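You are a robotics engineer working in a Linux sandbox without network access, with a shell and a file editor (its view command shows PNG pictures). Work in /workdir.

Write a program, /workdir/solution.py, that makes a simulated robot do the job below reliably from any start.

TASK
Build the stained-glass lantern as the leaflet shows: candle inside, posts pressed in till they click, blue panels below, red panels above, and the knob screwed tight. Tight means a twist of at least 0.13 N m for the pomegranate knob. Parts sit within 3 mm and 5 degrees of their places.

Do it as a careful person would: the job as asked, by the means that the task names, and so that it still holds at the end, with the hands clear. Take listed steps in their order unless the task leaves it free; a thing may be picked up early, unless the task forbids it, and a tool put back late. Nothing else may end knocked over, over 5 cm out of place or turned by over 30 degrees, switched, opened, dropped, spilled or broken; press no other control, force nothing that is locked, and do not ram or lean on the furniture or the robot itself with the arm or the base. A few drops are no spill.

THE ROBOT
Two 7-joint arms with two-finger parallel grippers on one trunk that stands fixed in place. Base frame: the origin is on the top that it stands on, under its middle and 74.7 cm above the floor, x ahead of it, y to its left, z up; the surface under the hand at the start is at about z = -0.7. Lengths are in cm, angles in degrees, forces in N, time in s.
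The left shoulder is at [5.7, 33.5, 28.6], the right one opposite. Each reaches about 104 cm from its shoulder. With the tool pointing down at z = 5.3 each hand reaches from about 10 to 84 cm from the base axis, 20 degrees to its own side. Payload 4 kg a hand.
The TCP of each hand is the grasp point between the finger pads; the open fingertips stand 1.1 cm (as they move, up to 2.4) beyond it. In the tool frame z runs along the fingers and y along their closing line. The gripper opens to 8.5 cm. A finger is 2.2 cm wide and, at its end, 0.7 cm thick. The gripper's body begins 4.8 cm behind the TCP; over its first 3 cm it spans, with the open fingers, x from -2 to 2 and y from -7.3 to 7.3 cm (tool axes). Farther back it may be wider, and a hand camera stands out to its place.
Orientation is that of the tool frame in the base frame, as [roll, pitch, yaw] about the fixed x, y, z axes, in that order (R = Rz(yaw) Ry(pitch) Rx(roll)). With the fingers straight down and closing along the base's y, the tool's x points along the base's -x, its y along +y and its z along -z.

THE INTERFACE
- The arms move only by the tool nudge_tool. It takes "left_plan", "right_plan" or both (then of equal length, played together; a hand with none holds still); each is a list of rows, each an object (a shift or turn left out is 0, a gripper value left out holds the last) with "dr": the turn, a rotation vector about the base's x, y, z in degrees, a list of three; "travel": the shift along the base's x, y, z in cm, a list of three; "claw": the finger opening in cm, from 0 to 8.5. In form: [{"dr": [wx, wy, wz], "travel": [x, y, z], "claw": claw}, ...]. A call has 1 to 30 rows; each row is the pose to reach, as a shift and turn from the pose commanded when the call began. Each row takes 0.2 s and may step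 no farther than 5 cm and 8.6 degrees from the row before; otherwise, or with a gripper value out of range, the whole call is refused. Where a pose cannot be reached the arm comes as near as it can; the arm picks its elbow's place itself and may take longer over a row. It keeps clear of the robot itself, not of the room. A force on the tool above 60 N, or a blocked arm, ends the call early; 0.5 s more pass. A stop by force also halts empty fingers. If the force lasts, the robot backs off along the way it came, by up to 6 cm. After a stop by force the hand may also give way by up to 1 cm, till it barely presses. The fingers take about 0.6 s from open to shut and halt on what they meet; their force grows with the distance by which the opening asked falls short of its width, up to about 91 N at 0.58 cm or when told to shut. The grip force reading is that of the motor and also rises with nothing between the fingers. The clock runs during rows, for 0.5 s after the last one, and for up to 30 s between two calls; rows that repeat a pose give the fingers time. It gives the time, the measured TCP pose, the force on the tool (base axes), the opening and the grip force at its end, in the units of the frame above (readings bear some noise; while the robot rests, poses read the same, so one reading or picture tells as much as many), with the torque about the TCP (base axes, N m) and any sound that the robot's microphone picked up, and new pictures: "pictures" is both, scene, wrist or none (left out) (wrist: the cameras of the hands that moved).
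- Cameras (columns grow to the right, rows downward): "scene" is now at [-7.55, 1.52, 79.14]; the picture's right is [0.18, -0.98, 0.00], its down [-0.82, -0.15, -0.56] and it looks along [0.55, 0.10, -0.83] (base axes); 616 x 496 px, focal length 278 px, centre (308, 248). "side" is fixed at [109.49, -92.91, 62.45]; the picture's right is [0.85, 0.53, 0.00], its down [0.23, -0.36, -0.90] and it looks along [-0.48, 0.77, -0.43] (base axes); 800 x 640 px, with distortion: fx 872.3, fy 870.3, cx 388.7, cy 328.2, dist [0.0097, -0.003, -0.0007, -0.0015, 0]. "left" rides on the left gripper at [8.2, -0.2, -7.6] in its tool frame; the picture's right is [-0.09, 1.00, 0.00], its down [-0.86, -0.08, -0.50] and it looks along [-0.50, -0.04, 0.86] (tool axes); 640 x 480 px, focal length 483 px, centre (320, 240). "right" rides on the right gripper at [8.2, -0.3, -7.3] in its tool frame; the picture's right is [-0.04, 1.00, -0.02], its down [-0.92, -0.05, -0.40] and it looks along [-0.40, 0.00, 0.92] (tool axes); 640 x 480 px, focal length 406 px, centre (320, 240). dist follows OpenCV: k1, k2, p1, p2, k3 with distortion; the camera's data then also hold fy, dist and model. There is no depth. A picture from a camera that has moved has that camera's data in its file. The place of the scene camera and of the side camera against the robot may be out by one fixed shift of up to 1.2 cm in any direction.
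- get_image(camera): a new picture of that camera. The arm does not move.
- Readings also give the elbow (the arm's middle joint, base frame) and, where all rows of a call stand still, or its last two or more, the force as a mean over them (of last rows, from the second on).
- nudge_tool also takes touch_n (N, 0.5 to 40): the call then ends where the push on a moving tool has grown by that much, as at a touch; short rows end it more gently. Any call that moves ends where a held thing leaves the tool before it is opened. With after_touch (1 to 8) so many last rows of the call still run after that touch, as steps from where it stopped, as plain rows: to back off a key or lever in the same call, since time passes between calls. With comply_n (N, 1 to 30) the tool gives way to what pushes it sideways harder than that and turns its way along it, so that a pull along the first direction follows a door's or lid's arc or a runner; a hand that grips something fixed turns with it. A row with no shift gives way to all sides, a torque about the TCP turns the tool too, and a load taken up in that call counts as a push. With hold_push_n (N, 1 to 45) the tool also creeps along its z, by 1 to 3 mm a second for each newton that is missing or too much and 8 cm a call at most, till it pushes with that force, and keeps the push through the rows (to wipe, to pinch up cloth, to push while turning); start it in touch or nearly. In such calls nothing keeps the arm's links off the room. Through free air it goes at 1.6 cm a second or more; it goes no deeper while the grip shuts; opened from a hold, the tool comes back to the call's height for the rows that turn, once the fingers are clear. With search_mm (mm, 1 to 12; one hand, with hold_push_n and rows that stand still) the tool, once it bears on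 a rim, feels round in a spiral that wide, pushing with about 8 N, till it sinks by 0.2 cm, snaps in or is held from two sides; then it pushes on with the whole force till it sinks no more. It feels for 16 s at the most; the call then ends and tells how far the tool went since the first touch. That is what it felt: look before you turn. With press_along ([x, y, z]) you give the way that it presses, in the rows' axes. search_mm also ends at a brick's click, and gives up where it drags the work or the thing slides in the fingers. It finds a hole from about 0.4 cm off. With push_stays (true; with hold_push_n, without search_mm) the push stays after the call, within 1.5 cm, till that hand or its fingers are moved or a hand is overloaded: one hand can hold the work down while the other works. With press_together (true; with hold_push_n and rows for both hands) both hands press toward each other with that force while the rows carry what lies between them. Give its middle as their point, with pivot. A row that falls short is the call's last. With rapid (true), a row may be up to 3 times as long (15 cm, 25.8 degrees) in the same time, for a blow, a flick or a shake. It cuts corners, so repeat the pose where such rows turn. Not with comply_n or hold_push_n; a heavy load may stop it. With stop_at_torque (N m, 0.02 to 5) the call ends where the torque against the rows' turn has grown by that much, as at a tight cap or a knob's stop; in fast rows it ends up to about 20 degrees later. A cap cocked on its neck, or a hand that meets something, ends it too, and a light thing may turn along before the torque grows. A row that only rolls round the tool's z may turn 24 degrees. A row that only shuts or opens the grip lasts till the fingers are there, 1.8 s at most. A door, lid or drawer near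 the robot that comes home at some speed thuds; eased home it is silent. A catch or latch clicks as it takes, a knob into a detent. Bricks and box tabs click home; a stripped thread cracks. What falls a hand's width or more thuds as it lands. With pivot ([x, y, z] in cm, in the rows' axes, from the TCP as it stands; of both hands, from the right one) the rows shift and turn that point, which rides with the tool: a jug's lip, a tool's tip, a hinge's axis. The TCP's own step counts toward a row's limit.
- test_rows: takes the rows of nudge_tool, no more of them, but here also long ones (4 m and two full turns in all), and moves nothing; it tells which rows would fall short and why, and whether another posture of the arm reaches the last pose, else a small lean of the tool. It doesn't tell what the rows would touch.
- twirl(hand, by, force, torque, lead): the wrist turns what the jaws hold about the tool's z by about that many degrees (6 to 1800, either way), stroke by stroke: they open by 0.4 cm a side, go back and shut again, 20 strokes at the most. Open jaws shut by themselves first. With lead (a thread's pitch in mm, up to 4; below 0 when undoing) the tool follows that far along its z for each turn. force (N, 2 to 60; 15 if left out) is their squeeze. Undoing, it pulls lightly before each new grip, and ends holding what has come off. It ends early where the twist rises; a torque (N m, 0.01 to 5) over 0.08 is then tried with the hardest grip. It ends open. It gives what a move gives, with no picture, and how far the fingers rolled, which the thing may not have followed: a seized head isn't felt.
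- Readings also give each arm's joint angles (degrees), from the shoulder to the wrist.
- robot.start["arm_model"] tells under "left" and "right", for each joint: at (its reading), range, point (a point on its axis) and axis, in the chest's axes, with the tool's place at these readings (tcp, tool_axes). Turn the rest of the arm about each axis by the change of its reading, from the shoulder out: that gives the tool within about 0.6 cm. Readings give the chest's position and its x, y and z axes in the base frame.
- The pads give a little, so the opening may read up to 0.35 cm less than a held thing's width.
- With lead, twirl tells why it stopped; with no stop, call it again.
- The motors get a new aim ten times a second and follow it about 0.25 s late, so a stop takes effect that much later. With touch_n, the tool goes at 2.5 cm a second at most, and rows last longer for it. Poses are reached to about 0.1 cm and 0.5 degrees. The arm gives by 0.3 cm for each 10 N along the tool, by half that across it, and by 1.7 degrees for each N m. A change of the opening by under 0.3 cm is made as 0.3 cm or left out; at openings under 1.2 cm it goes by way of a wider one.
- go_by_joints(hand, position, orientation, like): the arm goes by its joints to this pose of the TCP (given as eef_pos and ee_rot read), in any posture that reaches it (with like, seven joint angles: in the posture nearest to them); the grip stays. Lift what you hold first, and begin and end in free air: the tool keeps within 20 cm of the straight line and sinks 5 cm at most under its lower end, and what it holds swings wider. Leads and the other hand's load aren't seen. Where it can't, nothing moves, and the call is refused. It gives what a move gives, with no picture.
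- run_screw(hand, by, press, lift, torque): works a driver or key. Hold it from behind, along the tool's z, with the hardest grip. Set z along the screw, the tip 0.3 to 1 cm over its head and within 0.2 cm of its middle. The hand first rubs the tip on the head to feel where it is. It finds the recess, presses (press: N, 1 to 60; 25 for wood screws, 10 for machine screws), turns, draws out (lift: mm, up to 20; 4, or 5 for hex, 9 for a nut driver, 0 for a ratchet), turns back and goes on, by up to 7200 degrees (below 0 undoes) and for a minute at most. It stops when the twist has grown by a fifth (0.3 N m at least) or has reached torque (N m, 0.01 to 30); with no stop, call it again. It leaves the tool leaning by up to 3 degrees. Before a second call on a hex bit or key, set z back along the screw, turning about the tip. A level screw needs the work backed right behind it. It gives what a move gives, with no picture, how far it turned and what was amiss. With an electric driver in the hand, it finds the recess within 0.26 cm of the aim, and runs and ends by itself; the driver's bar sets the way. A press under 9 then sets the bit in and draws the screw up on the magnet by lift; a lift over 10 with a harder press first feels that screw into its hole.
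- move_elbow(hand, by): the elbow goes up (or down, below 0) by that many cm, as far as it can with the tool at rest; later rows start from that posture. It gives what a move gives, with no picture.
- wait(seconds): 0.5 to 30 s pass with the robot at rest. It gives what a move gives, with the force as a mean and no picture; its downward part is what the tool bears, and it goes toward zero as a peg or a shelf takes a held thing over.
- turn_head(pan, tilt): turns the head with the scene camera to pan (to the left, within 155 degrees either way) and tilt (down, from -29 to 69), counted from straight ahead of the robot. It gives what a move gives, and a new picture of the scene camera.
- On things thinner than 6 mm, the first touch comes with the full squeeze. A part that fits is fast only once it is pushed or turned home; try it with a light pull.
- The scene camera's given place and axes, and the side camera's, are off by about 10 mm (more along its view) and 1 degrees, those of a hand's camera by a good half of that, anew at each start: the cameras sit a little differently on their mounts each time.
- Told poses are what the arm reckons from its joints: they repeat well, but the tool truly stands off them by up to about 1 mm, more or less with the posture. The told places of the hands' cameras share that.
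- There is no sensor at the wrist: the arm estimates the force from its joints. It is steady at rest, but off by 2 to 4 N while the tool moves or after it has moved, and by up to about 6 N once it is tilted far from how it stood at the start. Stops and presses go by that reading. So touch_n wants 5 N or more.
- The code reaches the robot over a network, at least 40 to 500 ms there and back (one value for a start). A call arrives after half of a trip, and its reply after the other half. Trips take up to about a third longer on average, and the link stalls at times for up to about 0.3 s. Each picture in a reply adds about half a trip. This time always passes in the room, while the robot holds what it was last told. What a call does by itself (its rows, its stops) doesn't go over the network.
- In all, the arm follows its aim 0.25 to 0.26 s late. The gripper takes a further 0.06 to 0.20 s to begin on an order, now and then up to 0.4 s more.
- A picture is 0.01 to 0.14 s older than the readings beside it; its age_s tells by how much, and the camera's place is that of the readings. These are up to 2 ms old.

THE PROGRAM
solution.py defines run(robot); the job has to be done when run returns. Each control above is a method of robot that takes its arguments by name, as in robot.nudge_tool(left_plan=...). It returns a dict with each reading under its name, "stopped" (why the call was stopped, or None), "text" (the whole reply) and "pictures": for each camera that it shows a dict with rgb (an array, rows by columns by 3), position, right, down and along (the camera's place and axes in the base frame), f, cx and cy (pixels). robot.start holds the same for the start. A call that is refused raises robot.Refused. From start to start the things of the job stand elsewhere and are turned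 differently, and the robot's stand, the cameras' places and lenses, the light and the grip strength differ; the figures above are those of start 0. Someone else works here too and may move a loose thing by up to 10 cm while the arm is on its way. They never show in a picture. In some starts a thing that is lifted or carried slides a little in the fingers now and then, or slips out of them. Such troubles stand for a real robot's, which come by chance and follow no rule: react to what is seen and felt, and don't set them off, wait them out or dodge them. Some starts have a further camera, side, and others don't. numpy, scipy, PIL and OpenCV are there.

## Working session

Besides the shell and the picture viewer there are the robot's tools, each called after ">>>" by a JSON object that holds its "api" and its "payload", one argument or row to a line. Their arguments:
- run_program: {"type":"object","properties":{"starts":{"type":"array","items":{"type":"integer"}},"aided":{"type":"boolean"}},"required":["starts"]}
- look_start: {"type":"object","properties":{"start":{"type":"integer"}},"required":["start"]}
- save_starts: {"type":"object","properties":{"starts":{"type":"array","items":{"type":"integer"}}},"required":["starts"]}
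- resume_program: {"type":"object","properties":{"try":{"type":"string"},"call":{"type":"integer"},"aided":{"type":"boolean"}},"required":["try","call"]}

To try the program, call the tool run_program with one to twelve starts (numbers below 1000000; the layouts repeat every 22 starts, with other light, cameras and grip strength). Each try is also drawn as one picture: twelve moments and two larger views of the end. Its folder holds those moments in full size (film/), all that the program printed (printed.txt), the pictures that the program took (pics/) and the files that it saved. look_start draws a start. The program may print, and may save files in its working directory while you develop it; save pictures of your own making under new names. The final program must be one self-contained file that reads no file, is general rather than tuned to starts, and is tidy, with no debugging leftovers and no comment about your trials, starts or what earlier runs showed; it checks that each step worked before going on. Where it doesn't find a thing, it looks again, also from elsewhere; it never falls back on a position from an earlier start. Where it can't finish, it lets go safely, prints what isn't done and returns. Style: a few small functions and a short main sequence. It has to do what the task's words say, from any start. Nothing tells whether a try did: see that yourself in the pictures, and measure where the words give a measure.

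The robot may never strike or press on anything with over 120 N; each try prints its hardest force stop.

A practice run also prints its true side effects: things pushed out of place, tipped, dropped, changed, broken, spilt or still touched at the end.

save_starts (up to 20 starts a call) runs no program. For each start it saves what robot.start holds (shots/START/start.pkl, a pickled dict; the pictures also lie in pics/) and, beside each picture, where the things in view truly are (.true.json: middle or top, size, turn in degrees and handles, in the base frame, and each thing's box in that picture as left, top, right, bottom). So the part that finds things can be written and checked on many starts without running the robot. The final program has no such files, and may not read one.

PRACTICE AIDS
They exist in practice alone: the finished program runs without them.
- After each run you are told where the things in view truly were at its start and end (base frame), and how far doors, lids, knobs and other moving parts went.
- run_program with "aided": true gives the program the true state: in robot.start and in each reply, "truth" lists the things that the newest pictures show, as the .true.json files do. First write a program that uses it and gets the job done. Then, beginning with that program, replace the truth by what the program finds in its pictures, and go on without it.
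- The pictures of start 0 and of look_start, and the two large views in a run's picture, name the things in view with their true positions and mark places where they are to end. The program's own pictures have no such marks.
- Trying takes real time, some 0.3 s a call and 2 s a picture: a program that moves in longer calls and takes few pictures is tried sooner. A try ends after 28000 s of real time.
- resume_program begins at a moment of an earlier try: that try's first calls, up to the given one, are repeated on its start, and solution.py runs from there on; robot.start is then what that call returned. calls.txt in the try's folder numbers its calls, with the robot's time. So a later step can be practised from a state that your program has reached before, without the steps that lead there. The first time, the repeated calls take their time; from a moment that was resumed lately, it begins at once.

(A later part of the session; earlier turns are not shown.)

```bash
cd /workdir && cat src/10_geometry.py src/25_parts.py src/35_find.py src/30_vision.py
```

```text
"""Builds the stained-glass lantern: candle, posts, blue panels, rails, red panels, frame, roof, knob.

Parts are found by fitting edge models to the hand cameras' pictures. Lengths are in cm, angles in
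degrees, and a pose is a 4 x 4 matrix in the robot's base frame unless said otherwise.
"""
from contextlib import suppress
from copy import copy
from dataclasses import dataclass, replace
from functools import cache, cached_property
from itertools import chain, cycle, islice, product
from operator import itemgetter

import cv2
import numpy as np
from numpy.linalg import inv, norm
from scipy.ndimage import distance_transform_edt
from scipy.spatial import ConvexHull, cKDTree
from scipy.spatial.transform import Rotation

UP = np.array([0.0, 0.0, 1.0])
DOWN = np.diag([-1.0, 1.0, -1.0, 1.0])  # the tool with its fingers straight down
CORNERS = [(1, 1), (-1, 1), (-1, -1), (1, -1)]
last = itemgetter(-1)


class Trouble(Exception):
    """A step did not work."""


# ---------------------------------------------------------------- geometry

def pose(shift=(0, 0, 0), turn=(0, 0, 0)):
    T = np.eye(4)
    T[:3, :3], T[:3, 3] = cv2.Rodrigues(np.radians(turn))[0], shift
    return T


def yawed(angle, shift=(0, 0, 0)):
    return pose(shift, (0, 0, angle))


def raised(T, height):
    return pose(height * UP) @ T


def placed(T, position):
    return pose(position - T[:3, 3]) @ T


def scaled(factor):
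    return np.diag([factor, factor, factor, 1.0])


def apply(T, points):
    return np.asarray(points) @ T[:3, :3].T + T[:3, 3]


def unit(v):
    return v / (norm(v, axis=-1, keepdims=True) + 1e-12)


def change(A, B):
    """Shift and rotation vector that lead from pose A to pose B."""
    return B[:3, 3] - A[:3, 3], Rotation.from_matrix(B[:3, :3] @ A[:3, :3].T).as_rotvec(degrees=True)


def near(A, B, distance, angle):
    shift, turn = change(A, B)
    return norm(shift) < distance and norm(turn) < angle


def swing(a, b):
    """The shortest rotation vector that takes direction a to direction b."""
    return unit(np.cross(a, b)) * np.degrees(np.arccos(np.clip(a @ b, -1, 1)))


def heading(v):
    return np.degrees(np.arctan2(v[1], v[0]))


# ---------------------------------------------------------------- the kit at its nominal size

PITCH, BOARD, ARC = 4.92, 0.72, np.radians([0, 30, 60, 90])
FREE, UPRIGHT, FALLEN = (.5, .5, .5, 5, 5, 5), (0, 0, 0), (90, 0, 0)
NUDGES = [(0, 0, 0), (0.3, 0, 0), (-0.3, 0, 0), (0, 0.3, 0), (0, -0.3, 0)]
QUARTERS = [yawed(angle) for angle in (0, 90, 180, 270)]
BASE = Shape([np.vstack([box(a, a, 0.4 - h, 0.9 + h) for a, h in zip(6.95 + 0.4 * np.cos(ARC), 0.4 * np.sin(ARC))]),
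              box(6.41, 6.41, 1, 2.8)],
             [rect(0.595, 0.595, 2.8, i * PITCH, j * PITCH) for i, j in CORNERS] + [ring(1.76, 2.8, n=36)], 0.4)
CANDLE = Shape([lathe((1.59, 0), (1.69, 0.1), (1.69, 4.8), (1.59, 4.9), n=36)])
POST = Shape([box(0.555, 0.555, 0, 1.3), box(0.47, 0.47, 1.25, 15.63),
              lathe((0.34, 15.5), (0.34, 16.25), (0.21, 16.47), n=12)]
             + [apply(T, np.r_[box(0.335, 0.335, 1.25, 15.44, 0.605, 0.605), rect(0.215, 0.215, 15.63, 0.615, 0.615)])
                for T in QUARTERS], step=0.6)
BLUE_PANEL = glazed([apply(yawed(22.5), ring(1.27, 0.05, n=8))] + [rect(0.76, 0.55, 0.05, 2.19 * i, 2 * j) for i, j in CORNERS])
RED_PANEL = glazed([ring(0.9, 0.05, 1.05 * i, 1.05 * j, 4) for i, j in CORNERS + [(-2, 0), (0, 0), (2, 0)]])
RAIL = Shape([slat(3.86, 0.567, 0.567), slat(4.33, 0.24, 0.56)], step=0.2)
FRAME = Shape([apply(T, box(6.12, 1.17, 0, 1.22, 0, 4.95)) for T in QUARTERS],
              [ring(0.39, 1.22, i * PITCH, j * PITCH, 12) for i, j in CORNERS], 0.4)
ROOF = Shape([np.r_[box(4.8, 4.8, 0.76, 1.02), rect(1.22, 1.22, 3.55)], np.r_[rect(3.55, 3.55, 0), box(3.74, 3.74, 0.2, 0.8)],
              lathe((1.13, 3.4), (1.13, 4.91), (1, 5.06)), lathe((0.21, 5), (0.21, 6.12), n=12)])
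KNOB = Shape([lathe((0.88, 0), (1.215, 0.5), (1.34, 1.2), (1.19, 1.9), (1.02, 2.25), (0.38, 2.8)),
              lathe((0.36, 2.75), (0.62, 3.2), n=12)])
POST_BOARD = Shape([box(15.05, 14.1, 0, BOARD)] + [box(1.4, 1.4, 0.5, 2, -3.3, y) for y in (-9.9, -3.3, 3.3, 9.9)], step=1)
PANEL_BOARD = Shape([box(15.05, 14.1, 0, BOARD)]
                    + [box(0.85, 3.8, 0.5, 1.7, x, y) for x, y in product((-3.85, 1.45, 6.7, 12), (-6.45, 6.45))], step=1)
LEAFLET = Shape([np.r_[rect(0.1, 20, 0.2, 7.1), rect(0, 20, 25.6, -7.2)]], step=1)
PEDESTAL = Shape([lathe((6, 0), (6, 35), n=12), box(6.5, 6.5, 0, 1.5)], step=1)


@dataclass(eq=False)
class Grasp:
    """The tool's pose on a part, the part's width there, the opening to come with, and how poor a choice it is."""
    pose: np.ndarray
    width: float
    opening: float
    cost: float

    @cached_property
    def hand(self):
        """Points on the open and on the closed hand, in the tool frame."""
        closed = hand_points(round(self.width, 1))
        return np.r_[hand_points(round(self.opening, 1)), closed[closed[:, 2] > -3] - 0.15 * UP]


class Kind:
    """A sort of thing at the kit's size.

    turns: the rotations that leave it the same. doubt: how freely it can stand, along and about its axes.
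    grips: places for the pads' round ends (y is the closing line), each with the width there; the first is best.
    seats: its places in the frame of the lantern's base. entry: how far it sinks into a seat.
    falls: the tilts at which it can lie.
    """

    def __init__(self, name, scale, shape, turns=(), doubt=(), grips=(), leans=(), seats=(), entry=0, falls=(90,)):
        self.name, self.turns, self.doubt, self.entry, self.grasps = name, turns, doubt, entry * scale, []
        self.shape, self.falls = shape.resized(scale), [(tilt, 0, 0) for tilt in falls]
        self.middle, self.seats = self.shape.points.mean(0), [placed(T, T[:3, 3] * scale) for T in seats]
        for (grip, width), lean, room in product(grips, leans, (2, 0.8, 0.4)):
            T = placed(grip, grip[:3, 3] * scale) @ tool_at(width * scale, lean)
            cost = abs(lean) / 12 + min(3, norm((grip - grips[0][0])[:3, 3])) + (room < 1) + 4 * (room < 0.5)
            if width + room < 8:
                self.grasps.append(Grasp(T, width * scale, width * scale + room, cost))


def kit(s):
    def sides(z, x=0):
        return [T @ pose((x, PITCH, z)) for T in QUARTERS]

    def across(x, y):
        return pose((x, y, 0), (-90, 0, 0))

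    flips = [pose(turn=turn) for turn in ((0, 0, 0), (0, 0, 180), (180, 0, 0), (0, 180, 0))]
    round_, flat = [yawed(a) for a in range(0, 360, 30)], (.5, .5, .02, .1, .1, 5)
    small, wide = range(-40, 41, 10), [*range(-60, 61, 10), -90, 90]
    panel = [(pose((x, 0, z)), 0.48) for x, z in product((0, -1.2, 1.2, -2.2, 2.2), (2.1, 2.6))]
    panel += [(pose((4 * i, 0, z), (0, 20 * i, 0)), 0.48) for i, z in product((1, -1), (2, 0.5, -1))]
    panel += [(across(x, 0.33), 6.6) for x in (-1.5, 1.5, -2.3, 2.3, -3.2, 3.2)]
    rail = [(pose((x, 0, 0.15)), 1.13) for x in (0, -0.8, 0.8, -1.5, 1.5, -3, 3)]
    rail += [(across(x, 0.15), 1.13) for x in (-1.2, 1.2, -2.8, 2.8)]
    return {kind.name: kind for kind in [
        Kind("base", s, BASE, [pose()], flat, [(T @ yawed(a, (0, 4.05, 2.2)), 4.7) for T, a in product(QUARTERS, (0, 180))],
             small, [pose()], falls=()),
        Kind("candle", s, CANDLE, round_, flat, [(pose(3.1 * UP), 3.4)], wide, [pose(1.27 * UP)], 1.53),
        Kind("post", s, POST, QUARTERS, (.5, .5, .02, 2, 2, 5), [(pose((x, 0, 13.4)), 1.89) for x in (0, -0.3, 0.3)],
             wide, sides(1.55, PITCH), 1.25),
        Kind("blue panel", s, BLUE_PANEL, flips, flat, panel, small, sides(6.1), 14.4),
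        Kind("rail", s, RAIL, flips, (.5, .5, .5, .1, 5, 5), rail, small, sides(9.97), 7.8),
        Kind("red panel", s, RED_PANEL, flips, flat, panel, small, sides(13.83), 6.65),
        Kind("frame", s, FRAME, QUARTERS, FREE, [(yawed(a, (0, 4.95, 0.72)), 2.34) for a in (0, 180)], small,
             [pose(17.18 * UP)], 0.85, falls=()),
        Kind("roof", s, ROOF, QUARTERS, FREE, [(yawed(a, 4.32 * UP), 2.25) for a in (0, 45)], small,
             [pose(17.68 * UP)], 0.76, falls=()),
        Kind("knob", s, KNOB, round_, flat, [(pose(0.8 * UP), 2.66)], range(-150, 151, 10), [pose(22.74 * UP)], 1.3,
             falls=(80, 113, 180)),
        Kind("post board", s, POST_BOARD), Kind("panel board", s, PANEL_BOARD),
        Kind("leaflet", 1, LEAFLET), Kind("pedestal", 1, PEDESTAL)]}


@dataclass(eq=False)
class Thing:
    kind: Kind
    pose: np.ndarray
    redness: float = 0.0
    doubtful: bool = False

    @property
    def points(self):
        return apply(self.pose, self.kind.shape.points)

    @property
    def middle(self):
        return apply(self.pose, self.kind.middle)

    @property
    def fallen(self):
        return abs(self.pose[2, 2]) < 0.8

    def level_box(self):
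        """Its bounding box, with z to the upper face and x lengthwise: the pose in its own frame, and the half sizes."""
        points = self.kind.shape.points
        z = max(np.r_[np.eye(3), -np.eye(3)], key=self.pose[2, :3].dot)
        x = np.eye(3)[(np.ptp(points, axis=0) * (z == 0)).argmax()]
        frame = pose((points.min(0) + points.max(0)) / 2)
        frame[:3, :3] = np.c_[x, np.cross(z, x), z]
        return frame, apply(inv(frame), points).max(0)

    def poses_nearby(self):
        """Poses that a look from afar may have mistaken for this one."""
        poses = [pose(d) @ self.pose for d in NUDGES + [BOARD * UP, -BOARD * UP]]
        if self.kind.name == "rail":
            poses += [T @ pose(turn=FALLEN) for T in poses]
        elif self.fallen:
            poses += [self.pose @ pose(d * UP, (a, 0, 0)) for d, a in product((-1.2, -0.6, 0, 0.6, 1.2), (-12, 0, 12))]
        return poses

    def variations(self):
        """The same thing slid along its length; a panel also tipped about its top; the knob rolled over."""
        if self.kind.name == "knob":
            return [Thing(self.kind, pose(self.middle) @ T @ pose(turn=turn) @ pose(-self.kind.middle))
                    for T, turn in product(self.kind.turns, [UPRIGHT] + self.kind.falls)]
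        along = self.pose[:3, np.ptp(self.kind.shape.points, axis=0).argmax()]
        top = pose((*self.pose[:2, 3], self.points[:, 2].max()))
        moves = [pose(d * along) for d in np.linspace(-3.5, 3.5, 11)]
        moves += [top @ pose(turn=a * along) @ inv(top) for a in (-45, -25, -12, -6, 6, 12, 25, 45) if "panel" in self.kind.name]
        return [Thing(self.kind, move @ self.pose) for move in moves]


# ---------------------------------------------------------------- finding things

CELL = 0.15
# What a part's tint should be: weights for red, green and blue, and the least that they add up to.
COLOURS = {"candle": ((0, 0, 1), 0.35), "knob": ((1, -1, 0), 0.3), "rail": ((1, -2, 1), 0),
           "blue panel": ((-1, 0, 1), 0.3), "red panel": ((-1, 1, 0), 0.25)}


def level_grid(views, z):
    """Points in a level plane under the cameras."""
    eyes = np.array([view.camera[:3, 3] for view in views])
    (x0, y0, _), (x1, y1, _) = eyes.min(0) - 22, eyes.max(0) + 22
    x, y = np.mgrid[x0:x1:CELL, y0:y1:CELL]
    return np.dstack([x, y, np.full(x.shape, z)])


def evidence(views, grid):
    """What the views agree on in a level plane: edges (as vectors of twice their angle) and dark spots."""
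    edges, lightest, count = 0, 0, 0.3
    for view in views:
        colours, shown = view.colours(grid)
        (dx, dy), light = np.gradient(colours, axis=(0, 1)), norm(colours, axis=2) + 40
        edge = ((dx + 1j * dy) ** 2).sum(2) / light ** 2
        edges, count = edges + shown * edge / (abs(edge) + 0.03 ** 2), count + shown
        lightest = np.maximum(lightest, light * shown)
    darkness = 1 - lightest / (cv2.blur(lightest, (35, 35)) + 1)
    return np.array([edges.real / count, edges.imag / count, np.tanh(3 * darkness)]) * (count > 2)


def candidates(shape, rest, views, yaws, count, dark=0):
    """The poses, turned and shifted from the resting pose, at which the shape's main outline shows best."""
    i = shape.visible(apply(inv(rest), 1000 * UP))
    points, along = apply(rest, shape.points[i]), shape.along[i] @ rest[:3, :3].T
    level = max((abs(points[:, 2] - z) < 0.15 for z in sorted(points[:, 2])), key=sum)
    grid = level_grid(views, points[level, 2].mean())
    points, along = points[level] @ [1, 1j, 0] / CELL, along[level] @ [1, 1j, 0]
    fields, half, scores = evidence(views, grid), int(abs(points).max()) + 3, []
    for turn in np.exp(1j * np.radians(yaws)):
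        cells, edge = (points * turn).round() + half * (1 + 1j), -(along * turn) ** 2
        templates = (np.histogram2d(cells.real, cells.imag, range(2 * half + 2), weights=weights)[0] / len(edge)
                     for weights in (edge.real, edge.imag, dark * abs(edge)))
        score = sum(cv2.filter2D(field, -1, template) for field, template in zip(fields, templates))
        scores.append(cv2.GaussianBlur(score, (0, 0), 0.7))
    best, which = np.max(scores, 0), np.argmax(scores, 0)
    peaks = np.argwhere((best == cv2.dilate(best, np.ones((13, 13)))) & (best > 0.15))
    peaks = sorted(map(tuple, peaks), key=lambda cell: -best[cell])[:count]
    return [yawed(yaws[which[cell]], grid[cell] * [1, 1, 0]) @ rest for cell in peaks]


def slip(held, views):
    """How a part has moved in the hand that took the views. It may have slid down, a post swung, the roof spun."""
    still, shape = copy(views[-1]), joined([(held.kind.shape, held.pose)])
    still.image = np.mean([view.image for view in views], 0)
    spread = (0, 0, .02, 0, 0, 0) if "panel" in held.kind.name else (.03, .003, .03, .05, .15, .05)
    fits = [fit(shape, raised(still.tool, -d), [still], spread) for d in np.arange(-0.25, 2.1, 0.25)]
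    pivot = {"post": pose(UP, (90, 0, 0)), "roof": held.pose}.get(held.kind.name)
    for angle in () if pivot is None else np.arange(-12, 12.1, 1.5):
        T, score = fit(shape, still.tool @ pivot @ yawed(angle) @ inv(pivot), [still], spread)
        fits.append((T, score - 0.06))
    T, score = max(fits, key=last)
    if score < 0.27:
        raise Trouble(f"the {held.kind.name} sits askew in the hand")
    return inv(still.tool) @ T


def seen_in_hand(holder, views):
    """Where the other hand's views show a held part, which may have slid and swung between the pads, and how well."""
    held, hand, pivot, fits = holder.held, Shape(fingers(holder.width)), pose(UP), []
    for x, z, angle in product((0, -0.6, 0.6), (0, -0.6, 0.6, 1.2), range(-42, 43, 3)):
        T = pose((x, 0, z)) @ pivot @ pose(turn=(0, angle, 0)) @ inv(pivot) @ held.pose
        T, score = fit(held.kind.shape.behind([(hand, inv(T))]), holder.pose @ T, views, (.2, .2, .2, 1, 1, 1))
        fits.append((T, score + 0.04 * near(T, holder.pose @ held.pose, 0.3, 2)))
    return max(fits, key=last)


def squared(before, T):
    """A held part's pose T as the pads centre and square it; along them and about their axis it is free."""
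    shift, turn = change(np.eye(4), T @ inv(before))
    return pose(shift * [1, 0, 1], turn * [0, 1, 0]) @ before


def tints(views, points):
    """The logarithms of red, green and blue that the views show at these points, less those of the base's wood."""
    shown = [np.log(colours[mask > 0.9] + 10) - view.wood for view in views for colours, mask in [view.colours(points[None])]]
    return np.vstack(shown + [np.zeros(3)])


def off_colour(part, views):
    """How far a part's colour is from what it should be."""
    name, points = part.kind.name, (part.points + part.middle) / 2
    if name not in COLOURS or "panel" in name and not part.fallen:
        return 0
    if "panel" in name:  # the panes beside its middle
        points = apply(part.pose, list(product((-2.4, -2, 2, 2.4), [0], (-0.3, 0, 0.3))))
    if name == "candle":  # its sides take on the colour of the ground
        points[:, 2] = part.points[:, 2].max()
    weights, least = COLOURS[name]
    return max(0, least - np.median(tints(views, points) @ weights))


def allowance(part):
    """A standing candle's sides are as pale as the boards, so it fits less well. A rail is upright in case of doubt."""
    return {("candle", False): 0.1, ("rail", True): -0.06}.get((part.kind.name, bool(part.fallen)), 0)


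def redness(part, views):
    """Above zero for a red panel and below for a blue one. If it stands its colour tells, else the panes that fitted."""
    if part.fallen:
        return 1 if part.kind.name == "red panel" else -1
    glass = apply(part.pose, list(product(np.linspace(-3.3, 3.3, 24), [0], np.linspace(-1.5, 2.2, 12))))
    views = sorted((view for view in views if view.shows(glass)),
                   key=lambda view: abs(unit((view.camera - part.pose)[:3, 3]) @ part.pose[:3, 1]))
    red, green, blue = tints(views[-2:], glass).T
    return np.percentile(red - green, 75) + np.percentile(red - blue, 15) - 0.07


# ---------------------------------------------------------------- edge fitting

def camera_pose(picture):
    axes = np.transpose([picture[key] for key in ("right", "down", "along")])
    return pose(picture["position"], Rotation.from_matrix(axes).as_rotvec(degrees=True))


def sample(image, pixels):
    return cv2.remap(image, pixels.astype("f4"), None, cv2.INTER_LINEAR)


class View:
    """A hand camera's picture, with the tool pose it was taken from and a mask of what is in the way."""

    def __init__(self, picture, tool, mount, wood):
        self.tool, self.mount, self.wood = tool, mount, wood
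        self.focal, self.centre = picture["f"], np.array([picture["cx"], picture["cy"]]) - 0.5
        self.image = cv2.GaussianBlur(picture["rgb"].astype("f4"), (0, 0), 0.8)
        self.mask_out([])

    @property
    def camera(self):
        return self.tool @ self.mount

    def pixels(self, to_camera, points):
        q = apply(to_camera, points)
        return q[..., :2] / np.maximum(q[..., 2:], 0.3) * self.focal + self.centre

    def mask_out(self, pieces):
        """Hides convex pieces that are given in the tool frame."""
        mask = np.ones(self.image.shape[:2], "f4")
        for piece in pieces:
            cv2.fillConvexPoly(mask, cv2.convexHull(self.pixels(inv(self.mount), piece).astype("i4")), 0)
        self.mask = cv2.erode(mask, np.ones((9, 9)), borderValue=0)
        return self

    def colours(self, points):
        """The picture's colours at a grid of points, and which of them it shows."""
        pixels = self.pixels(inv(self.camera), points)
        return sample(self.image, pixels), sample(self.mask, pixels)

    def shows(self, points):
        return self.colours(points[None])[1].mean() > 0.6


def match_edges(shape, view, to_camera, reach):
    """Pairs each visible edge point with the picture's edge across it: points, pixels, normals, sharpness, weights."""
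    eye = inv(to_camera)[:3, 3]
    i = shape.visible(eye)
    i = i[sample(view.mask, view.pixels(to_camera, shape.points)[None])[0, i] > 0.9]
    if not len(i):
        return np.zeros((0, 3)), np.zeros((0, 2)), np.zeros((0, 2)), np.zeros(0), np.zeros(0)
    points = shape.points[i]
    pixels = view.pixels(to_camera, points)
    along = unit(view.pixels(to_camera, points + 0.01 * shape.along[i]) - pixels)
    across = along[:, ::-1] * [1, -1]
    offsets = np.arange(-reach - 1.5, reach + 1.6, 0.5)
    lines = pixels[:, None] + offsets[:, None] * across[:, None]
    colours = np.mean([sample(view.image, lines + k * along[:, None]) for k in (-1, 0, 1)], 0)
    steps = norm(colours[:, 4:] - colours[:, :-4], axis=2)
    before, at, after, offsets = steps[:, :-2], steps[:, 1:-1], steps[:, 2:], offsets[3:-3]
    contrast = at / (norm(colours[:, 3:-3], axis=2) + 40) * sample(view.mask, lines[:, 3:-3])
    weights = np.where((at >= before) & (at > after), contrast ** 2 / (contrast ** 2 + 0.06 ** 2), 0)
    best = np.arange(len(points)), (weights * np.exp(-0.5 * (offsets / reach) ** 2)).argmax(1)
    peak = 0.25 * (before - after)[best] / np.minimum((before - 2 * at + after)[best], -1e-6)
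    pixels += (offsets[best[1]] + peak.clip(-0.3, 0.3))[:, None] * across
    return points, pixels, across, shape.sharpness(eye)[i], weights[best]


def solve(terms, spread, reaches):
    """Finds the parameters q that lay shapes on the edges of views, and the share of edges that agree.

    A term is (shape, view, function from q and view to the shape's pose in that camera's frame).
    """
    spread = np.array(spread, float) + 1e-5
    q = np.zeros(len(spread))
    for reach in reaches:
        matches = [(view, place, *match_edges(shape, view, place(q, view), reach)) for shape, view, place in terms]
        if sum(len(match[-1]) for match in matches) < 8:
            return q, 0.0
        sharpness, strength = (np.concatenate([match[k] for match in matches]) for k in (-2, -1))

        def misses(q):
            return np.concatenate([((view.pixels(place(q, view), points) - pixels) * across).sum(1)
                                   for view, place, points, pixels, across, *_ in matches if len(points)])

        miss = misses(q)
        slopes = np.transpose([(misses(q + d) - miss) * 1e3 for d in np.diag(spread) * 1e-3])
        step = np.zeros(len(q))
        for width in np.geomspace(reach, max(0.8, reach / 4), 8):
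            weight = sharpness * strength / (1 + ((miss + slopes @ step) / width) ** 2) ** 2
            step = -np.linalg.solve(slopes.T * weight @ slopes + np.eye(len(q)), slopes.T * weight @ miss + q / spread)
        q = q + step * spread
    return q, np.average(strength * np.exp(-0.5 * ((miss + slopes @ step) / 0.8) ** 2), weights=sharpness)


def fit(shape, T, views, spread, reaches=(8, 5, 3, 2, 2)):
    """Refines a shape's pose and tells how well it fits. Spread is the doubt along and about its own axes."""
    def moved(q):
        return T @ pose(q[:3], q[3:])

    q, score = solve([(shape, view, lambda q, view: inv(view.camera) @ moved(q)) for view in views], spread, reaches)
    return moved(q), score
```

```bash
cd /workdir && cat src/40_arm.py dev/hooks.py tmp/x.py dev/knobs.py dev/env.py
```

```text
# ---------------------------------------------------------------- arms

PLAIN_POSTURE = [-22, 19, 0, 66, 0, 95, 32]  # either arm's joint angles at home with the elbow up


class Arm:
    """One arm with its gripper and hand camera."""

    def __init__(self, robot, name):
        self.robot, self.name, self.side = robot, name, 1 if name == "left" else -1
        model = robot.start["arm_model"][name]
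        shoulder, elbow, wrist = np.array(model["point"])[[1, 3, 5]]
        self.shoulder = shoulder + robot.start["chest position"]
        self.links = norm(elbow - shoulder), norm(wrist - elbow), norm(model["tcp"] - wrist)
        self.home = yawed(170 * self.side, (48, 50 * self.side, 40)) @ DOWN
        self.heard = ""
        self.read(robot.start)
        self.held = None  # a held thing has its pose in the tool frame
        self.told_mount = inv(self.pose) @ camera_pose(robot.start["pictures"][name])
        self.mount, self.wood = self.told_mount.copy(), np.zeros(3)  # all views share these, so they change in place

    def read(self, reply):
        self.reply, self.width, self.torque = reply, reply[self.name + "_grip_width"], reply[self.name + "_moment"][2]
        self.joints = reply[self.name + "_joint angles"]
        self.heard += str(reply.get("heard") or "")
        turn = Rotation.from_euler("xyz", reply[self.name + "_ee_rot"], degrees=True)
        self.pose = pose(reply[self.name + "_eef_pos"], turn.as_rotvec(degrees=True))

    def look(self):
        picture = self.robot.get_image(camera=self.name)["pictures"][self.name]
        return View(picture, camera_pose(picture) @ inv(self.told_mount), self.mount, self.wood).mask_out(fingers(self.width))

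    def look_from(self, T, **options):
        self.move(T, **options)
        return self.look()

    def over(self, position, yaw):
        """The tool pose that puts the camera at this place, looking straight down."""
        return yawed(yaw + 90, position) @ pose(turn=(180, 0, 0)) @ inv(self.mount)

    def wrist(self, T):
        """The wrist's place as seen from the shoulder."""
        return T[:3, 3] - self.links[2] * T[:3, 2] - self.shoulder

    def angles(self, T):
        """The tool's lean (a rotation vector), its yaw, and that yaw counted from the wrist's mid-range."""
        lean = swing(-UP, T[:3, 2])
        middle = heading(self.wrist(T)) + 175 * self.side
        twist = (heading(-(pose(turn=-lean) @ T)[:3, 0]) - middle + 180) % 360 - 180
        return lean, middle + twist, twist

    def reaches(self, T, spare=0.0):
        wrist, (upper, lower, _) = self.wrist(T), self.links
        span = norm(wrist)
        if not 25.5 + spare < span < upper + lower - 1.6 - spare or T[2, 2] > -0.55 or T[1, 3] * self.side < -26:
            return False
        droop = np.degrees(np.arccos((lower ** 2 + span ** 2 - upper ** 2) / (2 * lower * span)))
        forearm = apply(pose(turn=droop * unit(np.cross(UP, wrist))), unit(wrist))
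        bend = norm(swing(forearm, T[:3, 2]))
        return 22 + 4 * spare < bend < 114 - 4 * spare and abs(self.angles(T)[2]) < 150 - 15 * spare

    def line(self, A, B, step=4.5):
        """Poses from A to B, turning the way round that the wrist allows."""
        (lean0, yaw0, _), (lean1, yaw1, _) = self.angles(A), self.angles(B)
        shift = B[:3, 3] - A[:3, 3]
        n = int(max(norm(shift) / step, (abs(yaw1 - yaw0) + norm(lean1 - lean0)) / 8)) + 1
        return [pose(A[:3, 3] + t * shift, lean0 + t * (lean1 - lean0)) @ yawed(yaw0 + t * (yaw1 - yaw0)) @ DOWN
                for t in np.arange(1, n + 1) / n]

    def route(self, A, B, heights, width, held):
        """Poses that lead up from A, across everything in the way and down to B; none if out of reach."""
        points = hand_points(round(width, 1))
        if held:
            points = np.r_[points, apply(held.pose, held.kind.shape.points)]

        def clear_level(T):
            return T[2, 3] - heights.gap(heights.travel, apply(T, points))

        def lifted(T, level):
            return raised(T, max(0, level - T[2, 3]))

        def leg(A, B):
            level = max(map(clear_level, [A] + self.line(A, B, 1.5)))
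            up, down = lifted(A, level), lifted(B, level)
            return self.line(A, up) + [up] + self.line(up, down) + [down] + self.line(down, B)

        handy = self.shoulder + (28, 16 * self.side, 0)
        nearer = [pose((handy - T[:3, 3]) * [share, share, 0]) @ T for share, T in product((0.4, 0.7), (B, A))]
        detours = [[]] + [[lifted(T, clear_level(T))] for T in nearer]
        ways = (sum(map(leg, [A] + via, via + [B]), []) for via in detours)
        return next((way for way in ways if all(self.reaches(T, -0.3) for T in way)), [])

    def follow(self, poses, claw=None, **options):
        """Goes through the poses and tells whether it got to the last one."""
        poses = [self.pose] + poses
        for i in range(1, len(poses), 30):
            rows = [dict(travel=shift.tolist(), dr=turn.tolist(), **({} if claw is None else {"claw": float(claw)}))
                    for shift, turn in (change(poses[i - 1], T) for T in poses[i:i + 30])]
            self.read(self.robot.nudge_tool(**{self.name + "_plan": rows}, **options))
            if self.held and ("left the tool" in self.reply["text"] or self.width < 0.15):
                self.held = None
                raise Trouble(f"a part slipped from the {self.name} hand")
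            if self.reply["stopped"] or not near(poses[i + len(rows) - 1], self.pose, 1, 3):
                return False
        return True

    def move(self, T, step=4.5, **options):
        return self.follow(self.line(self.pose, T, step) + [T, T], **options)

    def travel(self, T, heights, claw=None):
        """Goes over the things on the table to T. If its joints run out on the way, it unwinds and tries again."""
        for _ in range(2):
            way = self.route(self.pose, T, heights, claw or self.width, self.held)
            if way and self.follow(way + [T, T], claw):
                return
            if way and self.reply["stopped"]:
                break
            self.unwind()
        raise Trouble(f"the {self.name} arm could not get to {T[:3, 3].round()}")

    def lower(self, T, height):
        """Lowers the tool onto T from this height, slowly at both ends, till it touches; gives the height left."""
        levels = [height]
        while levels[-1] > -0.7:
            levels.append(levels[-1] - (0.5 if 1 < levels[-1] < height - 2 else 0.18))
        self.follow([raised(T, level) for level in levels], touch_n=6)
        return (self.pose - T)[2, 3]

    def grip(self, claw):
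        self.follow([self.pose] * 2, claw)

    def roll_to(self, angle):
        """Turns the wrist's last joint to this angle."""
        turn = self.side * (angle - self.joints[6])
        self.follow([self.pose @ yawed(a) for a in np.linspace(0, turn, int(abs(turn) / 8) + 2)])

    def unwind(self):
        """Rises, turns the wrist to the middle of its range, goes home and takes a plain posture there."""
        self.move(raised(self.pose, self.home[2, 3] - self.pose[2, 3]))
        self.roll_to(0)
        self.move(self.home)
        if abs(self.joints[2]) > 25 and self.pose[2, 3] > self.home[2, 3] - 5:
            turn = Rotation.from_matrix(self.home[:3, :3]).as_euler("xyz", degrees=True)
            with suppress(self.robot.Refused):
                self.read(self.robot.go_by_joints(hand=self.name, position=self.home[:3, 3].tolist(),
                                                  orientation=turn.tolist(), like=PLAIN_POSTURE))




# ================= development hooks (not part of the final program)
import pickle, time, os, traceback
np.set_printoptions(precision=2,suppress=True,linewidth=200)
_LOG=open('log.txt','w'); _T0=time.time(); _N=[0]; _LOUD=[]
def log(*a): print('%3d %4.0f'%(_N[0],time.time()-_T0),*a,file=_LOG,flush=True)
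def show(T): return '[%.2f %.2f %.2f] y%.1f t%.1f'%(*T[:3,3],heading(T[:3,0]),np.degrees(np.arccos(np.clip(abs(T[2,2]),-1,1))))
def dshow(A,B): s,t=change(A,B); return 'd%s r%s'%(s,t.round(1))
class _Robot:
    def __init__(s,r): s.r=r; s.start=r.start; s.Refused=r.Refused
    def __getattr__(s,k):
        def f(**kw):
            try: out=getattr(s.r,k)(**kw)
            except s.r.Refused as e: log('REFUSED',k,e); raise
            _N[0]+=1
            if k=='get_image':
                p=out['pictures'][kw['camera']]; cv2.imwrite('v%03d.jpg'%_N[0],p['rgb'][:,:,::-1],[1,96]); s.truth=out.get('truth')
            else:
                h=kw.get('hand') or ('left' if 'left_plan' in kw else 'right'); o={a:b for a,b in kw.items() if 'plan' not in a}
                if o or out['stopped'] or out.get('heard') or 'reach' in out['text'] or len(kw.get(h+'_plan',[]))==2 or _LOUD:
                    extra=[l for l in out['text'].split('\n') if not l.startswith(('left_','right_','left joints','right joints','chest','head ','time_s'))]
                    log('   ',h[0],k if k!='nudge_tool' else '',o,out[h+'_eef_pos'],'F',out[h+'_wrist_force'],'M',out[h+'_moment'][2],'w',out[h+'_grip_width'],out[h+'_gripper_force'],' / '.join(extra).replace('the force on the tool changed by as much as was asked; the commanded pose now lies on the row\'s line, as far along as the tool got','touch').replace(' (left hand)','').replace(' (right hand)','')[:330])
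            return out
        return f
_look=Arm.look
def _l(self):
    v=_look(self); v.n=_N[0]; pickle.dump(dict(tool=v.tool,mount=v.mount,wood=v.wood,focal=v.focal,centre=v.centre,width=self.width,held=self.held and (self.held.kind.name,self.held.pose),truth=self.robot.truth),open('v%03d.pkl'%v.n,'wb'))
    if self.held and self.robot.truth:
        k=self.held.kind; P=v.tool@self.held.pose; V=np.vstack(k.shape.pieces); c=apply(P,(V.max(0)+V.min(0))/2)
        x=min(self.robot.truth,key=lambda x:norm(x['centre']-c))
        if norm(x['centre']-c)<3: log('     true in hand',(x['centre']-c)@P[:3,:3],'tilt',x['tilt'])
    return v
Arm.look=_l
def overlay(view,items,tag):
    z=2; im=cv2.resize((255*(view.image[:,:,::-1].clip(0,255)/255)**.7).astype('u1'),None,fx=z,fy=z,interpolation=cv2.INTER_CUBIC)
    for (shape,T),col in zip(items,[(0,255,0),(255,255,0),(0,0,255)]*9):
        M=inv(view.camera)@T
        for u in view.pixels(M,shape.points[shape.visible(inv(M)[:3,3])]):
            if abs(u).max()<1e4: cv2.circle(im,tuple(np.round((u+.5)*z-.5).astype(int)),1,col,-1)
    cv2.imwrite('o%03d_%s.jpg'%(view.n,tag.replace(' ','')),im)
_FITS=[]; _fit=fit
def fit(shape,T,views,*a,**k):
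    r=_fit(shape,T,views,*a,**k); _FITS.append((shape,T,views,*r)); del _FITS[:-400]; return r
def report(tag):
    groups={}
    for f in _FITS: groups.setdefault(len(f[0].points),[]).append(f)
    per={}
    for g in groups.values():
        b=max(g,key=last); log('  fit',tag,'%.2f'%b[4],dshow(np.eye(4),inv(g[0][1])@b[3]),np.array(sorted(x[4] for x in g)[-2:-5:-1]) if len(g)>1 else '')
        for v in b[2]: per.setdefault(v.n,[v,[]])[1].append((b[0],b[3])); per[v.n][0]=v
    for v,items in per.values(): overlay(v,items,tag)
    _FITS.clear()
def wrap(cls,name,before=None,after=None):
    if not hasattr(cls,name): return
    f=getattr(cls,name)
    def g(*a,**k):
        if before: before(*a,**k)
        try: r=f(*a,**k)
        except Trouble as e:
            log('  TROUBLE in',name,e)
            if after and 0<len(_FITS)<390: report(name)
            raise
        if after: after(r,*a,**k)
        return r
    setattr(cls,name,g)
for _n in ('inspect','sight','check_seat','examine'): wrap(Builder,_n,lambda *a,**k:_FITS.clear(),lambda r,*a,_n=_n,**k:report(_n))
_sih=seen_in_hand
def seen_in_hand(h,views):
    T,s=_sih(h,views); log('   seen in hand %.2f'%s,h.held.kind.name,dshow(np.eye(4),inv(h.pose@h.held.pose)@T))
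    pickle.dump(dict(pose=h.pose,width=h.width,held=(h.held.kind.name,h.held.pose),views=[v.n for v in views]),open('h%03d.pkl'%_N[0],'wb')); return T,s
def _plan(b,part,p):
    log('  plan',p.start.arm.name,part.kind.name,('SEAT' if p.seated else 'SLIDE' if p.sliding else 'RELAY')+' HANDOVER'*bool(p.meeting),'grasp',show(p.start.grasp.pose),'open %.1f'%p.start.grasp.opening,'from',show(p.start.pose),'to',show(p.goal.pose))
wrap(Builder,'carry_out',_plan)
wrap(Builder,'tighten',lambda *a:_LOUD.append(1),lambda r,*a:(log('  TORQUE',r),_LOUD.clear()))
def _upd(r,t,views,*a,**k):
    log('  review',[v.n for v in views],'missing',{n:t.missing(k) for n,k in t.kinds.items() if t.missing(k)>0},'base',show(t.base),[(x.kind.name,show(x.pose)) for x in t.loose if x not in t._old] if t._old else '')
wrap(Table,'review',lambda t,*a,**k:setattr(t,'_old',list(t.loose)),_upd)
wrap(Table,'find_lantern',lambda *a:_FITS.clear(),lambda r,t,v:log('  lantern',r,'%.2f'%max(f[4] for f in _FITS or [[0]*5]),len(_FITS),show(t.base)))
_lower=Arm.lower
def _low(a,T,h,*x,**k):
    r=_lower(a,T,h,*x,**k); log('   left',(a.pose-T)[:3,3],'of %.1f'%h); return r
Arm.lower=_low
def print(*a,file=None,**k):
    import builtins; builtins.print(*a,file=file,**k)
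    if file is None: log('PRINT',*a)
def state(b):
    t=b.table; P=lambda L:[(x.kind.name,x.pose,x.redness) for x in L]
    return dict(base=t.base,size=t.size,level=t.level,built=P(t.built),loose=P(t.loose),fixtures=P(t.fixtures),n=_N[0],
        arms=[{k:v for k,v in vars(a).items() if k not in ('robot','reply','held')} for a in b.arms])
def _inst(b,name,*a): pickle.dump(state(b),open('s%03d.pkl'%_N[0],'wb')); log('ADVANCE',name.name,*[np.round(a.joints).astype(int) for a in b.arms])
wrap(Builder,'advance',_inst)
wrap(Builder,'__init__',None,lambda r,b,*a:log('stock',len(b.table.loose),len(b.table.fixtures),'base',show(b.table.base),'size %.3f'%state(b)['size']))
def restore(b,robot,s):
    b.robot=robot; b.arms=[]
    for d in s['arms']:
        a=Arm.__new__(Arm); vars(a).update(d); a.robot=robot; a.held=None; a.read(robot.start); b.arms.append(a)
    t=b.table=Table(s['base'],s['size'],[]); t.level=s['level']
    for k in ('built','loose','fixtures'): setattr(t,k,[Thing(t.kinds[n],*T) for n,*T in s[k]])
    _N[0]=s['n']; b.spot,b.shifts=t.base,cycle((5,0,-3))
def resumed(b): b.build(); b.park(); print('to do',[k.name for k in b.table.to_do()])
_run=run
def run(robot):
    cv2.setNumThreads(1)
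    robot=_Robot(robot)
    try:
        if 'RESUME' in globals():
            b=Builder.__new__(Builder); s=pickle.load(open(RESUME,'rb'))
            if 'left_eef_pos' not in robot.start: robot.start=robot.r.wait(seconds=.5); s['n']+=1
            restore(b,robot,s); resumed(b)
        else: _run(robot)
    except Exception: print(traceback.format_exc()[-400:])
    print('calls',_N[0],'wall %.0f'%(time.time()-_T0))
PATIENCE=6
_ins=Builder.insert; _shown=set()
def _i(b,hold):
    if hold.arm.held.kind.name not in _shown: _shown.add(hold.arm.held.kind.name); b.show(hold.arm)
    return _ins(b,hold)
Builder.insert=_i
exec(open('/workdir/dev/env.py').read())
import re
cases=[]
for f in sorted(glob.glob('runs/0[23]*/log.txt')):
    run=f.split('/')[1]; s=None
    if int(run[:3])<26: continue
    for l in open(f):
        if 'ADVANCE' in l: s=int(l.split()[0]) if 'knob' in l else None
        if 'fit inspect' in l and s: cases.append((run,s,int(l.split()[0])))
for run,s,n in cases[int(sys.argv[1])::2]:
    vs=sorted(x for x in (int(f.split('/v')[-1][:-4]) for f in glob.glob(f'runs/{run}/v*.pkl')) if s<x<=n)
    t=table_of(run,s); V=[load(run,i) for i in vs]; part=t.loose[0]; k=part.kind
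    c=1.3*UP*t.size; out=[]; h=BOARD*(t.depths(part.pose[None,:3,3]*[1,1,0]+t.level*UP)[0]>.3)
    for tilt in (0,80,113):
        R=t.resting(k,(tilt,0,0),h); mid=apply(part.pose,c); res=[]
        for rnd in range(2):
            shifts=[(x,y,0) for x in (-1,0,1) for y in (-1,0,1)] if rnd==0 else [(0,0,0)]; res=[]
            for yaw in range(0,360 if tilt else 1,60 if rnd==0 else 15):
                Q=yawed(yaw)@R
                res.append(t.refit(part,V,[pose((mid-apply(Q,c)+d)*[1,1,0])@Q for d in shifts],(16,12,8,6,4,3,2)))
            b=max(res,key=last); mid=apply(b[0].pose,c)
        second=max([s for p,s in res if p.pose[:3,2]@b[0].pose[:3,2]<.94] or [0])
        out.append('%d: %.2f (%.0f az %.0f; other %.2f)'%(tilt,b[1],np.degrees(np.arccos(b[0].pose[2,2])),heading(b[0].pose[:3,2]),second) if tilt else '0: %.2f'%b[1])
    print(run,n,*out,flush=True)
import sys,glob,pickle,time,os
sys.path[:0]=['/workdir']
from tools_montage import montage
for _f in sorted(glob.glob('/workdir/src/[0-9]*.py')): exec(compile(open(_f).read(),_f,'exec'))
np.set_printoptions(precision=3,suppress=True,linewidth=160)
def canvas(view,z=2,gain=1.3):
    im=(255*(view.image[:,:,::-1].clip(0,255)/255)**(1/gain)).astype('u1')
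    return cv2.resize(im,None,fx=z,fy=z,interpolation=cv2.INTER_CUBIC)
def draw(view,shape,T,im=None,z=2,col=(0,255,0),M=None):
    if im is None: im=canvas(view,z)
    if M is None: M=inv(view.camera)@T
    for u in view.pixels(M,shape.points[shape.visible(inv(M)[:3,3])]):
        u=np.round((u+.5)*z-.5).astype(int)
        if abs(u).max()<1e4: cv2.circle(im,tuple(u),1 if z>2 else 0,col,-1)
    return im
def crop(view,shape,T,size=600,margin=12):
    u=view.pixels(inv(view.camera)@T,shape.points); u=u.clip([0,0],[640,480]); c=(u.max(0)+u.min(0))/2; h=(u.max(0)-u.min(0)).max()/2+margin
    z=size/(2*h); im=draw(view,shape,T,z=z); im=cv2.copyMakeBorder(im,size,size,size,size,0)
    x,y=((c-h)*z).astype(int)+size
    return im[y:y+size,x:x+size]
def oldview(f,fix,w=8.53):
    p=pickle.load(open(f,'rb')); tool=np.eye(4); tool[:3,:3]=p['R']; tool[:3,3]=p['p']
    return View(p,tool,inv(tool)@camera_pose(p)@fix,w)
def show(T): return '[%.2f %.2f %.2f] yaw %.1f tilt %.1f'%(*T[:3,3],heading(T[:3,0]),np.degrees(np.arccos(np.clip(T[2,2],-1,1))))

def load(run,n,masked=True):
    d=pickle.load(open(f'/workdir/runs/{run}/v{n:03d}.pkl','rb')); rgb=cv2.imread(f'/workdir/runs/{run}/v{n:03d}.jpg')[:,:,::-1]
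    v=View(dict(rgb=rgb,f=d['focal'],cx=d['centre'][0]+.5,cy=d['centre'][1]+.5),d['tool'],d['mount'],d.get('wood',np.zeros(3))); v.truth=d['truth']; v.width=d['width']; v.d=d; v.n=n
    return v.mask_out(fingers(d['width'])) if masked else v
def dshow(A,B): s,t=change(A,B); return 'd%s r%s'%(s.round(3),t.round(2))
def table_of(run,n):
    s=pickle.load(open(f'/workdir/runs/{run}/s{n:03d}.pkl','rb')); t=Table(s['base'],s['size'],[]); t.level=s['level']
    for k in ('built','loose','fixtures'): setattr(t,k,[Thing(t.kinds[n],*T) for n,*T in s[k]])
    t.s=s; return t
def arms_of(t):
    out=[]
    for d in t.s['arms']:
        a=Arm.__new__(Arm); vars(a).update(d); a.held=None; out.append(a)
    return out
```

```bash
cd /workdir && cp -r src tmp/src_035 && ls runs | tail -8 && awk '$1>=700' runs/035_start124/log.txt | grep -E "plan |TROUBLE|review|ADVANCE|fit inspect|seen in" | sed -E 's/review \[[0-9, ]+\]/review/' | cut -c1-220 | head -70; cat src/20_shapes.py | sed -n 100,144p
```

```text
030_start124
032_start118
033_start118
034_start118
035_start111
035_start120
035_start124
035_start131
729 2186   review missing {'knob': 1} base [49.39 -2.72 -0.80] y-9.8 t0.0 
772 2425   review missing {} base [49.41 -2.70 -0.80] y-9.8 t0.0 
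772 2425 ADVANCE knob [-56  33 -70  64  31 102   7] [ 121   32   67  136   62    3 -127]
784 2488   fit inspect 0.58 d[-0.22  0.04  0.1 ] r[ 1.1 -1.1 -0.9] [0.58 0.58 0.58]
784 2501   plan right knob RELAY grasp [1.58 0.00 0.35] y0.0 t60.0 open 4.6 from [38.59 2.46 1.29] y161.7 t60.2 to [46.00 16.00 1.01] y180.0 t80.0
795 2540 ADVANCE knob [-22  19   0  66   0  95  32] [  88   53   29   93   33   28 -101]
800 2556   fit inspect 0.60 d[-0.1   0.1   1.15] r[ 1.6 -0.6 -0.5] [0.6  0.59 0.59]
800 2558   plan left knob RELAY grasp [1.40 0.00 2.39] y180.0 t50.0 open 4.6 from [47.14 15.90 1.03] y-178.3 t80.8 to [46.00 16.00 -0.09] y120.0 t0.0
809 2585 ADVANCE knob [-55  67 -53 139   9 -17  79] [  4  21  43  68 -15  96  45]
817 2602   TROUBLE in inspect the knob is not where it was
817 2602   fit inspect 0.12 d[ 0.36 -0.06 -0.01] r[ 0.  -0.   0.2] [0.12 0.11 0.11]
817 2602   TROUBLE in advance the knob is not where it was
860 2748   review missing {} base [49.41 -2.70 -0.80] y-9.7 t0.0 
860 2748 ADVANCE knob [ 104   24   51  140   69   24 -119] [  4  21  43  68 -15  96  45]
868 2802   fit inspect 0.64 d[-0.18  0.01  0.  ] r[-0.6  3.5 -2.2] [0.63 0.63 0.63]
868 2815   plan left knob RELAY grasp [1.72 0.00 0.68] y0.0 t70.0 open 4.6 from [47.44 15.77 1.75] y-51.4 t66.1 to [46.00 16.00 1.01] y-135.0 t80.0
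877 2850 ADVANCE knob [ 73  42  38 116  12  28 -98] [  4  21  43  68 -15  96  45]
881 2864   fit inspect 0.53 d[-0.27 -0.16  0.88] r[-1.9  8.7  1.4] [0.53 0.53 0.52]
881 2865   plan left knob RELAY grasp [0.91 0.00 2.65] y180.0 t30.0 open 4.6 from [46.53 16.76 0.88] y-136.9 t71.1 to [46.00 20.00 -0.09] y120.0 t0.0
890 2897 ADVANCE knob [-38  41 -43 132 -14   2  79] [  4  21  43  68 -15  96  45]
894 2907   TROUBLE in inspect the knob is not where it was
894 2907   fit inspect 0.10 d[ 0.55  0.13 -0.  ] r[ 0.  -0.   0.4] [0.09 0.09 0.09]
894 2907   TROUBLE in advance the knob is not where it was
937 3048   review missing {} base [49.40 -2.70 -0.80] y-9.8 t0.0 
937 3048 ADVANCE knob [  84   33   32  114   30   54 -136] [  4  21  43  68 -15  96  45]
941 3092   fit inspect 0.68 d[-0.23  0.03  0.09] r[ 0.7  7.9 -1.4] [0.68 0.68 0.63]
941 3105   plan left knob RELAY grasp [1.72 0.00 0.68] y0.0 t70.0 open 4.6 from [46.46 19.34 1.76] y-58.2 t65.6 to [46.00 20.00 1.01] y-135.0 t80.0
950 3140 ADVANCE knob [ 73  42  44 121   6  22 -89] [  4  21  43  68 -15  96  45]
954 3151   fit inspect 0.56 d[-0.03  0.03  0.75] r[ 1.6 -1.1  3.5] [0.56 0.56 0.56]
954 3153   plan left knob RELAY grasp [1.18 0.00 2.55] y180.0 t40.0 open 4.6 from [46.55 20.50 1.03] y-133.3 t81.1 to [46.00 20.00 -0.09] y120.0 t0.0
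963 3182 ADVANCE knob [-53  54 -52 135  -8  -4  87] [  4  21  43  68 -15  96  45]
971 3201   TROUBLE in inspect the knob is not where it was
971 3201   fit inspect 0.10 d[ 0.31  0.15 -0.  ] r[ 0.  -0.   0.9] [0.1 0.1 0.1]
971 3201   TROUBLE in advance the knob is not where it was
1014 3338   review missing {} base [49.40 -2.69 -0.80] y-9.8 t0.0 
1014 3338 ADVANCE knob [  72   31   15  114   39   59 -146] [  4  21  43  68 -15  96  45]
1018 3382   fit inspect 0.69 d[-0.28 -0.02  0.08] r[0.1 7.7 1.2] [0.69 0.69 0.64]
1018 3395   plan left knob RELAY grasp [1.72 0.00 0.68] y0.0 t70.0 open 4.6 from [46.66 19.16 1.84] y-56.7 t63.8 to [46.00 20.00 1.01] y-135.0 t80.0
1027 3429 ADVANCE knob [  65   39   32  121   26   24 -108] [  4  21  43  68 -15  96  45]
1031 3440   TROUBLE in inspect the knob is not where it was
1031 3440   fit inspect 0.18 d[-0.84 -0.14 -0.37] r[ 1.6  2.3 -0.8] [0.18 0.16 0.16]
1031 3440   TROUBLE in advance the knob is not where it was
1075 3578   review missing {} base [49.41 -2.74 -0.80] y-9.7 t0.0 
1075 3578 ADVANCE knob [  77   32   22  114   36   57 -142] [  4  21  43  68 -15  96  45]
1079 3618   fit inspect 0.62 d[-0.04  0.04 -0.06] r[ 0.6  0.2 -0.3] [0.62 0.62 0.62]
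1079 3630   plan left knob RELAY grasp [1.80 0.00 1.65] y180.0 t80.0 open 4.6 from [48.59 19.47 1.72] y70.2 t67.1 to [46.00 20.00 1.01] y180.0 t80.0
1088 3662 ADVANCE knob [  7  35 -15 106  13  40 -29] [  4  21  43  68 -15  96  45]
1092 3674   fit inspect 0.55 d[-0.1  -0.36  0.96] r[-4.8  0.1  0.7] [0.55 0.55 0.55]
1092 3676   plan left knob RELAY grasp [1.40 0.00 2.39] y180.0 t50.0 open 4.6 from [46.96 20.36 1.01] y175.0 t79.9 to [46.00 20.00 -0.09] y120.0 t0.0
1101 3704 ADVANCE knob [-62  65 -53 136  30  -7  63] [  4  21  43  68 -15  96  45]
1109 3719   TROUBLE in inspect the knob is not where it was
1109 3719   fit inspect 0.09 d[0.32 0.16 0.  ] r[-0.  -0.  -0.6] [0.09 0.09 0.09]
1109 3719   TROUBLE in advance the knob is not where it was
    return Shape([apply(T, p) for shape, T in members for p in shape.pieces],
                 [apply(T, p) for shape, T in members for p in shape.outlines], members[0][0].step)


def glazed(panes):
    """A panel with these panes on both faces."""
    return Shape([slat(4.27, 0.235, 3.3)], [apply(pose(turn=(a, 0, 0)), pane) for pane in panes for a in (90, -90)], 0.2, True)


def fingertip(width):
    """How far the fingertips stand beyond the TCP at this opening."""
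    return np.sqrt(5.715 ** 2 - (width / 2 - 0.6) ** 2) - 3.29


def tool_at(width, lean):
    """The pose of a leaning tool whose pads have the centres of their round ends at the origin's height."""
    return pose(0.55 * abs(np.sin(np.radians(lean))) * UP, (0, lean, 0)) @ DOWN @ pose((0.55 - fingertip(width)) * UP)


def pads(width):
    """The two rounded finger pads in the tool frame, with the seams between their rubber and metal."""
    tip, w = fingertip(width), width / 2
    face = [(0.8, tip - 4, 0), (1.1, tip - 3.7, 0), *ring(0.55, 0, 0.55, tip - 0.55, n=16)]
    pad = np.array([(s * x, w + y, z) for (x, z, _), s, y in product(face, (1, -1), (0, 0.65))])
    seam = rect(0.25, 1.6, 1.1, w + 0.4, tip - 2.1)[:, [2, 0, 1]]
    return Shape([pad, pad * [1, -1, 1]], [seam, seam[::-1] * [1, -1, 1]], step=0.15)


def fingers(width):
    """Pads, their backs and the links that carry them, as convex pieces in the tool frame."""
    tip, w = fingertip(width), width / 2
    link = np.r_[rect(1.4, 0.7, tip - 3.6, 0, w + 0.7), rect(1.5, 1.5, tip - 4.3, 0, w + 1.5), box(2, 3.2 + w / 9, -8, -5.8, 0, 3.2 + w / 9)]
    half = [box(1.1, 0.36, tip - 3.7, tip, 0, w + 0.36), box(0.8, 0.68, tip - 3.7, tip - 0.65, 0, w + 0.68), link]
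    return half + [piece * [1, -1, 1] for piece in half]


@cache
def hand_points(width):
    """Points on the whole hand in the tool frame; its upper parts are taken a little larger than they are."""
    hand = Shape(fingers(width) + [
        box(2.2, 4.5, -10, -7), lathe((4.2, -9.7), (5, -17), (5.5, -36), n=12), box(2.3, 2, -13, -8.2, 8.1),
        box(1.5, 2.2, -12, -8.2, -4.4), box(4.4, 5, -17, -13.5, 4.4)], step=0.5)
    return np.r_[hand.points, hand.skin[::25]]
```

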